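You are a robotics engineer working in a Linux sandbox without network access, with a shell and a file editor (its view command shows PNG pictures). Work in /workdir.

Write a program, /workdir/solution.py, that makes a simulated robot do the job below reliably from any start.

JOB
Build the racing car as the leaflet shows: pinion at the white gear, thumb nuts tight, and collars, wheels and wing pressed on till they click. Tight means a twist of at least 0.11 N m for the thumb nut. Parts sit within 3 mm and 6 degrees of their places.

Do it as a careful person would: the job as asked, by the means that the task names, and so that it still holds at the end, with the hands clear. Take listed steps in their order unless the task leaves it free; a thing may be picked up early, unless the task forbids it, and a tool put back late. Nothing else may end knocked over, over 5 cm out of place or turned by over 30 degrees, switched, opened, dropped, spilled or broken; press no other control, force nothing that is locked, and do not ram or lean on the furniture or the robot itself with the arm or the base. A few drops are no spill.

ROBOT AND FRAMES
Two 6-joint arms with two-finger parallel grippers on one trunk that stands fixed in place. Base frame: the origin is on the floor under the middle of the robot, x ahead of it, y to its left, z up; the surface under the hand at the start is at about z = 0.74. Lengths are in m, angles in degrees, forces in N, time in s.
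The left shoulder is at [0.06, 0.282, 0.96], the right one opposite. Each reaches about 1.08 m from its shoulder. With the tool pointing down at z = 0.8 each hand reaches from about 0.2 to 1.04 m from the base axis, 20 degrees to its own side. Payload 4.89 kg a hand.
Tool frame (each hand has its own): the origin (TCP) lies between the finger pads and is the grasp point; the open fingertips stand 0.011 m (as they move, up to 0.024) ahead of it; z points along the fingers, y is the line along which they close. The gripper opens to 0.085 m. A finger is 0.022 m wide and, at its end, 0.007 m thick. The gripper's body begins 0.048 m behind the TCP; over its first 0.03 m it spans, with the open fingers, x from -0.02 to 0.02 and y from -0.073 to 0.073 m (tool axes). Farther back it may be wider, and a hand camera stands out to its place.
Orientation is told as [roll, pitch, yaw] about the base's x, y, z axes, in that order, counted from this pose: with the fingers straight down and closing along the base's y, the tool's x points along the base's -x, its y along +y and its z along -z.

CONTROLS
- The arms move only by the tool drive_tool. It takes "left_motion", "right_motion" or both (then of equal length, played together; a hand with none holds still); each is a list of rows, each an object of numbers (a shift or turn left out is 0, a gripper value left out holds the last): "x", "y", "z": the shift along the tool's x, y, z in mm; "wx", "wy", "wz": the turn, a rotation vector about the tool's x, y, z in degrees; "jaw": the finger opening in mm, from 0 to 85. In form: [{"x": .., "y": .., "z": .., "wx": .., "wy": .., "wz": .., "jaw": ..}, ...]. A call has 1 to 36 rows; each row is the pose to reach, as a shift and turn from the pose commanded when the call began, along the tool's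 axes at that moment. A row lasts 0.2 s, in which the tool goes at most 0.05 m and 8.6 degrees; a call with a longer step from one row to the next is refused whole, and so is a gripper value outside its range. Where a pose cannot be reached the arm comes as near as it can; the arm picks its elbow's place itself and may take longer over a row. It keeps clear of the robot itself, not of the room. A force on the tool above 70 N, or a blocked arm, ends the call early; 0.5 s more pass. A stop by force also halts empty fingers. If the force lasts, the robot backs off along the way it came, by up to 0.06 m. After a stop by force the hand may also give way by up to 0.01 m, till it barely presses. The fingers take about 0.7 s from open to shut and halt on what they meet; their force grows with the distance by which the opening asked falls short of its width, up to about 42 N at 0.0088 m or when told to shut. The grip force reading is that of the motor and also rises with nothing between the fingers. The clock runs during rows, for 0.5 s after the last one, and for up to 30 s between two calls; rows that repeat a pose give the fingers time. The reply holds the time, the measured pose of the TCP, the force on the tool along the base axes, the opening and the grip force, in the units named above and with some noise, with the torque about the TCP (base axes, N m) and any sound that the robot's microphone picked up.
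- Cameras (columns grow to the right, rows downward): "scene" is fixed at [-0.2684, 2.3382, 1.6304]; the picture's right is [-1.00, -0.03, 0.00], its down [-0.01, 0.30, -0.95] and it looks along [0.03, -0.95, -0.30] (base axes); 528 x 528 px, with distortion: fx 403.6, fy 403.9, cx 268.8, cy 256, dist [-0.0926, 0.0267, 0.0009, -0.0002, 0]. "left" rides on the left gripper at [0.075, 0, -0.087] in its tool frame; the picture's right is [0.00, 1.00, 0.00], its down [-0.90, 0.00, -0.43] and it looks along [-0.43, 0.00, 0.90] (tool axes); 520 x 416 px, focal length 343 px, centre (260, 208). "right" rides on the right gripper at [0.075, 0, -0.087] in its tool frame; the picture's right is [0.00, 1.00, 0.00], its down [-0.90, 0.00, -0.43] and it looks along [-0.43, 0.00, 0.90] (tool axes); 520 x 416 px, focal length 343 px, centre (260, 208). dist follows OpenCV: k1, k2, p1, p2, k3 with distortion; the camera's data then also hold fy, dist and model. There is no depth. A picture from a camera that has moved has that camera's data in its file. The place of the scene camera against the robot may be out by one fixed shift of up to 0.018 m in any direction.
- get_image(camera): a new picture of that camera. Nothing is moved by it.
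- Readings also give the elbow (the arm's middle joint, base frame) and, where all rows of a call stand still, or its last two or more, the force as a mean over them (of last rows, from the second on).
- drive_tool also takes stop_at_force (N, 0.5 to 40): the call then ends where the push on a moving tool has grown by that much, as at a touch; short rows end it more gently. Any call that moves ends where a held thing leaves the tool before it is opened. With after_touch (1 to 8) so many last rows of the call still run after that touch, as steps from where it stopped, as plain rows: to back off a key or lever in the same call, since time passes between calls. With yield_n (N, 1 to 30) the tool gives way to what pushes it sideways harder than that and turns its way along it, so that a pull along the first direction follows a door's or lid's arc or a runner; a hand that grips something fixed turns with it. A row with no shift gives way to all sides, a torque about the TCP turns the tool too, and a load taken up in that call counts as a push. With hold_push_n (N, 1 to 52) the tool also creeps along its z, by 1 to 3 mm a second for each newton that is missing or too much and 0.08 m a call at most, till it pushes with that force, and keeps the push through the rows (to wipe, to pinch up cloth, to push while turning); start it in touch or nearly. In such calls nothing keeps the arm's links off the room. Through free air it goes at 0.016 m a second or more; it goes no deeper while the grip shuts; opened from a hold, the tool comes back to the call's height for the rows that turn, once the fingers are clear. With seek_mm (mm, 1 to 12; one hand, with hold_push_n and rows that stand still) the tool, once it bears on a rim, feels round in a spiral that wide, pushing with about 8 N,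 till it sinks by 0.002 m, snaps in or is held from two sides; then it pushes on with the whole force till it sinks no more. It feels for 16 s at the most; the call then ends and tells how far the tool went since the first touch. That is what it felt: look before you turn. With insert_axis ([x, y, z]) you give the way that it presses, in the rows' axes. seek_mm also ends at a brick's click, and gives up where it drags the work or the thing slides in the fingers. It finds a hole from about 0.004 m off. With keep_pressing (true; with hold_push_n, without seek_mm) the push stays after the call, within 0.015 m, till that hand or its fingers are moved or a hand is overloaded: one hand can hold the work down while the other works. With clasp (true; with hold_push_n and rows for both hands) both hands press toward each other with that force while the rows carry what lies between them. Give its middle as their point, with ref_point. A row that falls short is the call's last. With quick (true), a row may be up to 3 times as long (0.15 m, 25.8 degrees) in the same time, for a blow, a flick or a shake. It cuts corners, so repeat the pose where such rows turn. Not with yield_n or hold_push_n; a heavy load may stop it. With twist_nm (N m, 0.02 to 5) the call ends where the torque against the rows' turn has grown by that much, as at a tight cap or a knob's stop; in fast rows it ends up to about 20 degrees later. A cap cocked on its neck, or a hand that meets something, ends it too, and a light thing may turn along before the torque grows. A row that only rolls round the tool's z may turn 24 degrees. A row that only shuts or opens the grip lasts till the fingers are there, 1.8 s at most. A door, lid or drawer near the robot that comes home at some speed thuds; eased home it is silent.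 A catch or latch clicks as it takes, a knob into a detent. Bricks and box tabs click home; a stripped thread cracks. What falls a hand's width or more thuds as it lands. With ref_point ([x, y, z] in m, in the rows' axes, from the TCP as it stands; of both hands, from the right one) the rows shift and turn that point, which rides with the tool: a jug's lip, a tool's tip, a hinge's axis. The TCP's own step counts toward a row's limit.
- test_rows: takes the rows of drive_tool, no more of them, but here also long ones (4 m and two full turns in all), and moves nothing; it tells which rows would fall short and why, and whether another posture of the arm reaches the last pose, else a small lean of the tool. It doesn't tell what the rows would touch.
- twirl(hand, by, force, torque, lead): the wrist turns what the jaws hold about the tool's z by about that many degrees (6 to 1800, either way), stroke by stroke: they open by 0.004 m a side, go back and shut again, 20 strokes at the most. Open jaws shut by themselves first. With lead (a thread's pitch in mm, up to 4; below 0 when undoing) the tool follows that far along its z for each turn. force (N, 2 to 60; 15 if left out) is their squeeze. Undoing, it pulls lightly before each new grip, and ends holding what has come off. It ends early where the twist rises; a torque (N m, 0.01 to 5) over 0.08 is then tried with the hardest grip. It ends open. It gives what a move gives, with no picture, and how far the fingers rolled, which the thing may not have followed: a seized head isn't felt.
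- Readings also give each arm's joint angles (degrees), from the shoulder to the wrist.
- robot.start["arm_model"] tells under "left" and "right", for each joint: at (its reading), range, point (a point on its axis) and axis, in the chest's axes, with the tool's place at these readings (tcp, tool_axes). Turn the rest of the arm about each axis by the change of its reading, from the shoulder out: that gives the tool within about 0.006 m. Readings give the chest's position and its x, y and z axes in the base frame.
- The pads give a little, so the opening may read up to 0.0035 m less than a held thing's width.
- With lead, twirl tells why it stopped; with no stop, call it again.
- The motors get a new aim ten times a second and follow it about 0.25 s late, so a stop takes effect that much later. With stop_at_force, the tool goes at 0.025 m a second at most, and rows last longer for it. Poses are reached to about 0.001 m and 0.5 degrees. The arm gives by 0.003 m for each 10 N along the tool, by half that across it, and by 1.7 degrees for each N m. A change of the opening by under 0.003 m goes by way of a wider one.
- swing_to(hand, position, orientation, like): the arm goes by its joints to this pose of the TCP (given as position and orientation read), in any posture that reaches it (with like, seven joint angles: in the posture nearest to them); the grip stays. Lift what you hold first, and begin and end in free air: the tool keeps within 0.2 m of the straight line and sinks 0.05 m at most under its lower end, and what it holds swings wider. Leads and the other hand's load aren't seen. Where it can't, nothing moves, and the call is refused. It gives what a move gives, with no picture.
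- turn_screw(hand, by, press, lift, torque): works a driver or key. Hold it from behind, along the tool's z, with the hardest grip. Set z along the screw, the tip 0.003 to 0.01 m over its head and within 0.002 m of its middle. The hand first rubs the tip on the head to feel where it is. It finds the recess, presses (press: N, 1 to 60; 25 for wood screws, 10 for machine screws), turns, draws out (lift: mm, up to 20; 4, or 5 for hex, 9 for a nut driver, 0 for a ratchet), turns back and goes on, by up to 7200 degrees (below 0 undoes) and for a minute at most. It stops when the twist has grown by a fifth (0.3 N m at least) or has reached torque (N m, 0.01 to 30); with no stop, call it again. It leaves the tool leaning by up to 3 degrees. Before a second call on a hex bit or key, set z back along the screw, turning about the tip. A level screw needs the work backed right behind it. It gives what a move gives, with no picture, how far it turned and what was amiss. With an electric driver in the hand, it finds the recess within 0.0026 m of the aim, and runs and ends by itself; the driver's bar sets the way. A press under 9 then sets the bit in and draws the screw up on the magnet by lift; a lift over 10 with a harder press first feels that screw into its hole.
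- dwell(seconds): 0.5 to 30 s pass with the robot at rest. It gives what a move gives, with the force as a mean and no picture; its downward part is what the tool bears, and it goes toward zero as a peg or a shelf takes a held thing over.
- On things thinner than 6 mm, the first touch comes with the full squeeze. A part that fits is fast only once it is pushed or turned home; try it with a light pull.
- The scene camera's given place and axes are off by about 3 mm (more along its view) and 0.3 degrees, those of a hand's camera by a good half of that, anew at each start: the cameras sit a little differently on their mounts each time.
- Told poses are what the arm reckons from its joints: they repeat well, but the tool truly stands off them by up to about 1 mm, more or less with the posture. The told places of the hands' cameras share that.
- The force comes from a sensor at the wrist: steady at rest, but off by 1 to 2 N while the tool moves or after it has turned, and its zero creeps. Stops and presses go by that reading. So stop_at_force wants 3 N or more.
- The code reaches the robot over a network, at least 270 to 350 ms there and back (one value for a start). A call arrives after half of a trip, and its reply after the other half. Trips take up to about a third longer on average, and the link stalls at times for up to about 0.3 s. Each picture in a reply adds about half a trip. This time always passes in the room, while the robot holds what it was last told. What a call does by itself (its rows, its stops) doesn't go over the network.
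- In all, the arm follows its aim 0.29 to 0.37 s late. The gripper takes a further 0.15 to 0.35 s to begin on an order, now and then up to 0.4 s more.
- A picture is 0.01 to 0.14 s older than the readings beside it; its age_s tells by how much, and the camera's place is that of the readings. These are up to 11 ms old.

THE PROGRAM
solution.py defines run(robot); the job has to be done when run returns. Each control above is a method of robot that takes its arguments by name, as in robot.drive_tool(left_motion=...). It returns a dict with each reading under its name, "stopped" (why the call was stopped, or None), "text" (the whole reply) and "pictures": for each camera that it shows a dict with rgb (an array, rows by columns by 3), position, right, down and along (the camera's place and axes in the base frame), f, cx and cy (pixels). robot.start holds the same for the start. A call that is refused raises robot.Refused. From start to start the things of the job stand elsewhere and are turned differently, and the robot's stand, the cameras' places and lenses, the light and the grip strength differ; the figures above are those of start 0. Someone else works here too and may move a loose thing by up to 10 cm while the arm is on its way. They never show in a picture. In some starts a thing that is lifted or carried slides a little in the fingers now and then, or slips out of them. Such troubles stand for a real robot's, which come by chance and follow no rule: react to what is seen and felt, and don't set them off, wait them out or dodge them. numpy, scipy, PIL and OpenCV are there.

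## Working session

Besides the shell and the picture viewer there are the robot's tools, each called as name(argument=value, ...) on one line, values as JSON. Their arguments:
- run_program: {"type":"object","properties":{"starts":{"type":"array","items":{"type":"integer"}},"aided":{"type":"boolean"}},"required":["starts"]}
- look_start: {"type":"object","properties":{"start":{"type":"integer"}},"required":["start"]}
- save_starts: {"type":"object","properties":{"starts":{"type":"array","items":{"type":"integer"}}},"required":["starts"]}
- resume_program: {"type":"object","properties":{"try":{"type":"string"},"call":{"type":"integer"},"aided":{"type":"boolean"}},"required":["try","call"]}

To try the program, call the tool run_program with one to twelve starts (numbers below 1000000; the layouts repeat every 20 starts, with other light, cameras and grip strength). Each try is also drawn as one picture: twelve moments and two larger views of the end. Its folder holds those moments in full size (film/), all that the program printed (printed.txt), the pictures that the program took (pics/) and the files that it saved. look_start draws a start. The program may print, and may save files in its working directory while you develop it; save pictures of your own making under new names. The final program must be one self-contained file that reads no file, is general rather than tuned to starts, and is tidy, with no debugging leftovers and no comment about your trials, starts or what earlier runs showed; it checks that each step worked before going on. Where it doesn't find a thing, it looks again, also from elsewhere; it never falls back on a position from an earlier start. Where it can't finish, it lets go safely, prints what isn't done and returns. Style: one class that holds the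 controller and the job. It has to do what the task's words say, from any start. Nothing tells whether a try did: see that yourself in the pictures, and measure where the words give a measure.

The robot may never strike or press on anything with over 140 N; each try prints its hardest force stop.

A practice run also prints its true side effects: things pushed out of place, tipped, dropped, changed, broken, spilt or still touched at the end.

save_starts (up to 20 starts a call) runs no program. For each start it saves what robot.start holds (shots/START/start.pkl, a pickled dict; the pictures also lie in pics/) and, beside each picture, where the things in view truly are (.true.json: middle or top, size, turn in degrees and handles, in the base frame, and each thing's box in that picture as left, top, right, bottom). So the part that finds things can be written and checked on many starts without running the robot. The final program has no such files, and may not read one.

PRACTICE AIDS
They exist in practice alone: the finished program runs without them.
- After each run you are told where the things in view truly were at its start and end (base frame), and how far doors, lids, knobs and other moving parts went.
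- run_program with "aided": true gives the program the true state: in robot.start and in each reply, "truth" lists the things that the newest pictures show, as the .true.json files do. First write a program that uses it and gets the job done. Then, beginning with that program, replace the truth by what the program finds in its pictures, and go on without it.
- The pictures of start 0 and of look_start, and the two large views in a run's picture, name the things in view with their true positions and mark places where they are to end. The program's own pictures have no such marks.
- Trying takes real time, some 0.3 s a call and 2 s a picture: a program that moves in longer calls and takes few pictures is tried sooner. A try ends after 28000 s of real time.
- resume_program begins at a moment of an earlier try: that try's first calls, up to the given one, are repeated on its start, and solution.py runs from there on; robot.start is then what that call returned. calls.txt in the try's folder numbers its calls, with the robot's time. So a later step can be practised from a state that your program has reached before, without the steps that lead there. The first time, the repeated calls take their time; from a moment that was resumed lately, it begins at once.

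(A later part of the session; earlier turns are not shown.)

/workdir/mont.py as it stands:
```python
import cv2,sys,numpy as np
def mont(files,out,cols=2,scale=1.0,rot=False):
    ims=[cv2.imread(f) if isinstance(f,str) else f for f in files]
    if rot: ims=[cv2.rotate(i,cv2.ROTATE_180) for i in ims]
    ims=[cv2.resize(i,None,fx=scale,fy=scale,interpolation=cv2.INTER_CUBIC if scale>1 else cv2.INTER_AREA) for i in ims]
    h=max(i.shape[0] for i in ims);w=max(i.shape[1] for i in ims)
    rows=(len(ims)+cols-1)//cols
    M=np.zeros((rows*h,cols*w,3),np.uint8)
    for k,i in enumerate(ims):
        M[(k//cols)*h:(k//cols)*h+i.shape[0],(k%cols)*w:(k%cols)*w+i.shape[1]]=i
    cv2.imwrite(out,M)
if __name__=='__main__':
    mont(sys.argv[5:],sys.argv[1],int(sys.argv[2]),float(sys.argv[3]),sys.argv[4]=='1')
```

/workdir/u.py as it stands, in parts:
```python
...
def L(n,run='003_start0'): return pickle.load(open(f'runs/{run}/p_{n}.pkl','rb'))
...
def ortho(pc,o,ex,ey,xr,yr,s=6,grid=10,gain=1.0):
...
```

View /workdir/v/a.png

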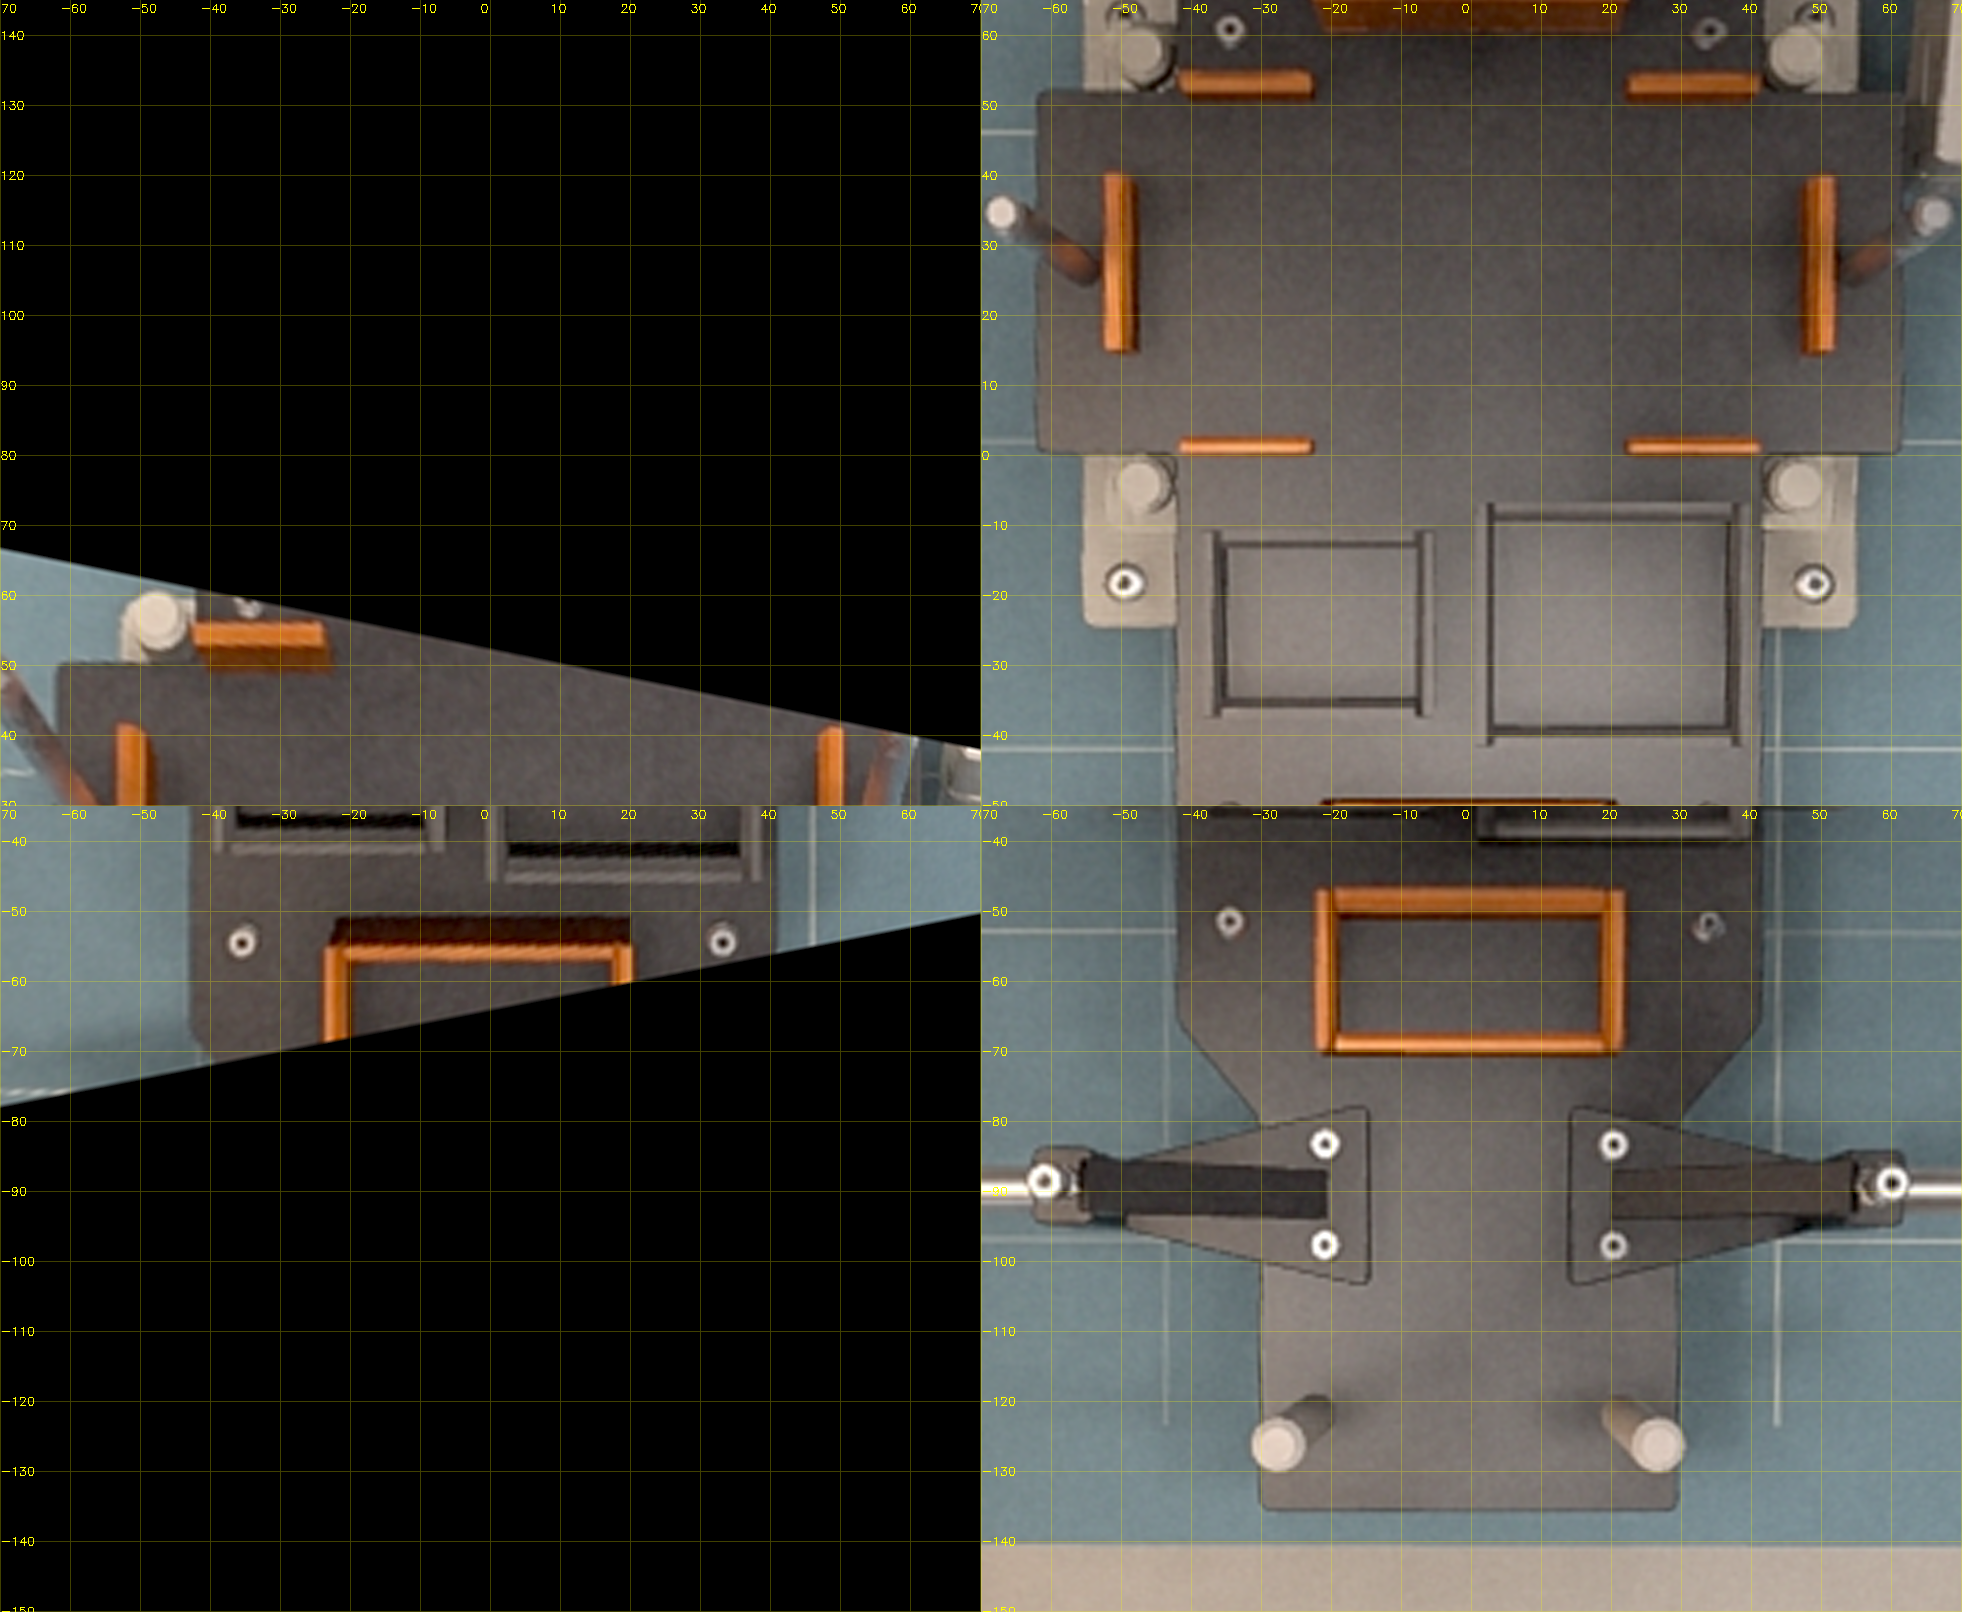

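View /workdir/v/b.png

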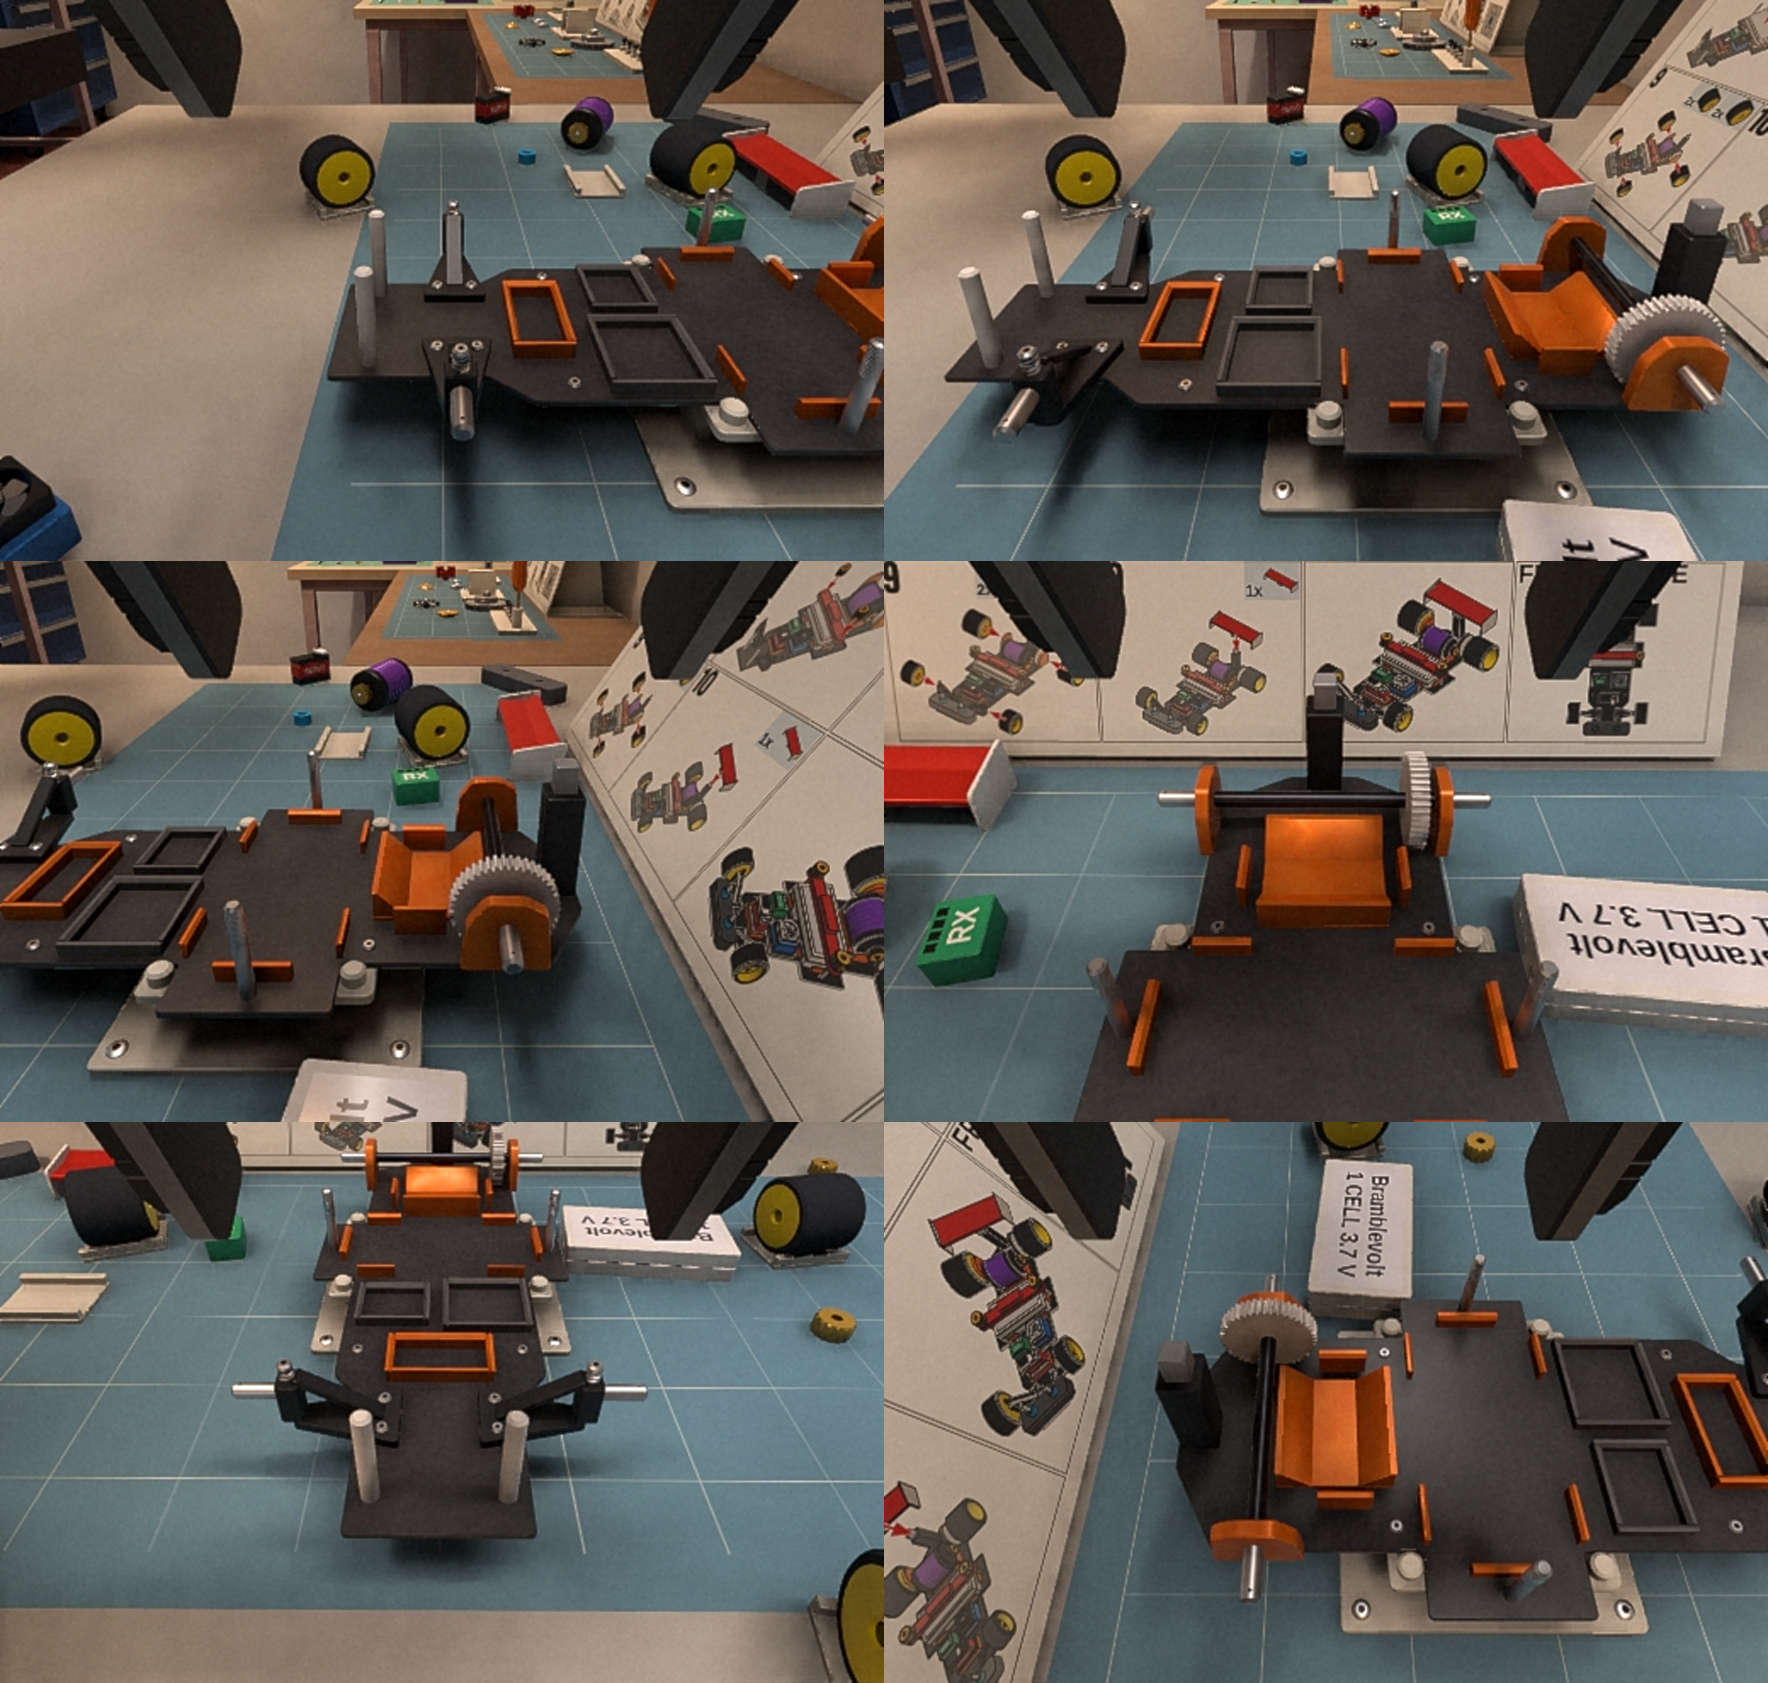

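```bash
cd /workdir; python3 - <<'E'
from u import *
o=np.array([.726,-.04,.7675])
ex,ey,ez=np.array([0,-1,0]),np.array([1,0,0]),np.array([0,0,1])
a=[ortho(L('c_topR0')['pic'],o+ez*z/1000,ex,ey,(-70,70),(45,145),6,gain=1.4) for z in(0,14)]
a+=[ortho(L('c_sideR2')['pic'],o+ex*x/1000,ey,ez,(10,150),(-10,60),6,gain=1.5) for x in(21,46)]
a+=[ortho(L('c_obl0')['pic'],o+ey*.107,ex,ez,(-70,70),(-10,60),6,gain=1.5),ortho(L('c_obl2')['pic'],o-ey*.091,ex,ez,(-80,60),(-10,60),6,gain=1.5)]
cv2.imwrite('v/a.png',np.vstack([np.hstack(a[i:i+2]) for i in(0,2,4)]))
for s in range(20):
    d=pickle.load(open(f'shots/{s}/start.pkl','rb'))
    print(s,d['chest position'],d['left_position'],d['right_position'],d['left_orientation'],d['left_gripper_width'],[(p['f'],p['cx'],p['cy'],p['rgb'].shape,'dist' in p) for k,p in d['pictures'].items() if k!='scene'])
E
```

```text
0 [-0.0, 0.0001, 0.96] [0.665, 0.2874, 1.0757] [0.5656, -0.2835, 1.0973] [0.0, 0.0, 0.0] 0.0852 [(343.3, 260.0, 208.0, (416, 520, 3), False), (343.3, 260.0, 208.0, (416, 520, 3), False)]
1 [-0.0, -0.0001, 0.96] [0.5483, 0.1157, 1.0728] [0.5641, -0.336, 1.0177] [0.0, 0.0, 0.0] 0.0851 [(343.3, 260.0, 208.0, (416, 520, 3), False), (343.3, 260.0, 208.0, (416, 520, 3), False)]
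2 [0.0, 0.0, 0.96] [0.6371, 0.2238, 1.0239] [0.66, -0.3068, 1.047] [0.0, 0.0, 0.0] 0.0853 [(343.3, 260.0, 208.0, (416, 520, 3), False), (343.3, 260.0, 208.0, (416, 520, 3), False)]
3 [-0.0001, 0.0, 0.9601] [0.524, 0.1993, 1.0469] [0.6435, -0.2369, 1.0932] [0.0, 0.0, 0.0] 0.0853 [(343.3, 260.0, 208.0, (416, 520, 3), False), (343.3, 260.0, 208.0, (416, 520, 3), False)]
4 [-0.0001, -0.0, 0.9598] [0.5455, 0.1289, 1.0969] [0.5464, -0.3336, 1.0919] [-0.1, -0.1, 0.0] 0.0853 [(343.3, 260.0, 208.0, (416, 520, 3), False), (343.3, 260.0, 208.0, (416, 520, 3), False)]
5 [0.0001, -0.0002, 0.9599] [0.6194, 0.3435, 1.0652] [0.5398, -0.1516, 1.0422] [0.0, 0.0, 0.0] 0.0851 [(343.3, 260.0, 208.0, (416, 520, 3), False), (343.3, 260.0, 208.0, (416, 520, 3), False)]
6 [0.0, 0.0001, 0.96] [0.6686, 0.3649, 1.0844] [0.6462, -0.1374, 1.0026] [0.0, 0.0, 0.0] 0.0853 [(343.3, 260.0, 208.0, (416, 520, 3), False), (343.3, 260.0, 208.0, (416, 520, 3), False)]
7 [0.0001, 0.0001, 0.9599] [0.6364, 0.1981, 1.086] [0.5507, -0.2809, 1.0634] [0.0, 0.0, 0.0] 0.0851 [(343.3, 260.0, 208.0, (416, 520, 3), False), (343.3, 260.0, 208.0, (416, 520, 3), False)]
8 [-0.0, -0.0001, 0.96] [0.5277, 0.1884, 1.0925] [0.5818, -0.3286, 1.1063] [0.0, 0.1, 0.0] 0.0851 [(343.3, 260.0, 208.0, (416, 520, 3), False), (343.3, 260.0, 208.0, (416, 520, 3), False)]
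9 [0.0001, -0.0, 0.9601] [0.6432, 0.2398, 1.0318] [0.6663, -0.3308, 1.0427] [0.1, 0.0, 0.1] 0.0853 [(343.3, 260.0, 208.0, (416, 520, 3), False), (343.3, 260.0, 208.0, (416, 520, 3), False)]
10 [-0.0, 0.0001, 0.9601] [0.5854, 0.2461, 1.0543] [0.5252, -0.1968, 1.0237] [0.0, 0.0, 0.0] 0.0853 [(343.3, 260.0, 208.0, (416, 520, 3), False), (343.3, 260.0, 208.0, (416, 520, 3), False)]
11 [-0.0002, 0.0001, 0.96] [0.5286, 0.1863, 1.0823] [0.5693, -0.247, 1.0172] [0.0, 0.0, 0.0] 0.0853 [(343.3, 260.0, 208.0, (416, 520, 3), False), (343.3, 260.0, 208.0, (416, 520, 3), False)]
12 [-0.0, 0.0001, 0.9602] [0.6813, 0.3092, 1.0634] [0.5271, -0.2999, 1.0884] [0.0, 0.0, 0.0] 0.0852 [(343.3, 260.0, 208.0, (416, 520, 3), False), (343.3, 260.0, 208.0, (416, 520, 3), False)]
13 [0.0001, -0.0002, 0.9601] [0.537, 0.2685, 1.0724] [0.6004, -0.1539, 1.0031] [0.0, 0.0, 0.0] 0.0852 [(343.3, 260.0, 208.0, (416, 520, 3), False), (343.3, 260.0, 208.0, (416, 520, 3), False)]
14 [0.0001, -0.0, 0.9601] [0.6192, 0.2035, 1.1121] [0.5197, -0.2096, 1.1014] [0.0, 0.0, -0.1] 0.0851 [(343.3, 260.0, 208.0, (416, 520, 3), False), (343.3, 260.0, 208.0, (416, 520, 3), False)]
15 [0.0, 0.0, 0.9599] [0.5016, 0.2504, 1.0841] [0.5341, -0.172, 1.0654] [0.0, 0.0, 0.0] 0.0853 [(343.3, 260.0, 208.0, (416, 520, 3), False), (343.3, 260.0, 208.0, (416, 520, 3), False)]
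16 [-0.0, 0.0001, 0.96] [0.6366, 0.1708, 1.0486] [0.5278, -0.3613, 1.0022] [0.0, 0.0, 0.1] 0.0852 [(343.3, 260.0, 208.0, (416, 520, 3), False), (343.3, 260.0, 208.0, (416, 520, 3), False)]
17 [0.0, -0.0, 0.96] [0.6007, 0.3321, 1.045] [0.5954, -0.1563, 1.1066] [0.0, 0.0, 0.0] 0.0853 [(343.3, 260.0, 208.0, (416, 520, 3), False), (343.3, 260.0, 208.0, (416, 520, 3), False)]
18 [-0.0, -0.0002, 0.96] [0.5362, 0.1615, 1.0125] [0.6468, -0.2355, 1.0789] [-0.1, 0.0, 0.0] 0.0851 [(343.3, 260.0, 208.0, (416, 520, 3), False), (343.3, 260.0, 208.0, (416, 520, 3), False)]
19 [0.0, 0.0001, 0.9601] [0.5468, 0.2655, 1.1074] [0.5629, -0.1899, 1.0139] [0.0, 0.0, 0.0] 0.0851 [(343.3, 260.0, 208.0, (416, 520, 3), False), (343.3, 260.0, 208.0, (416, 520, 3), False)]
```

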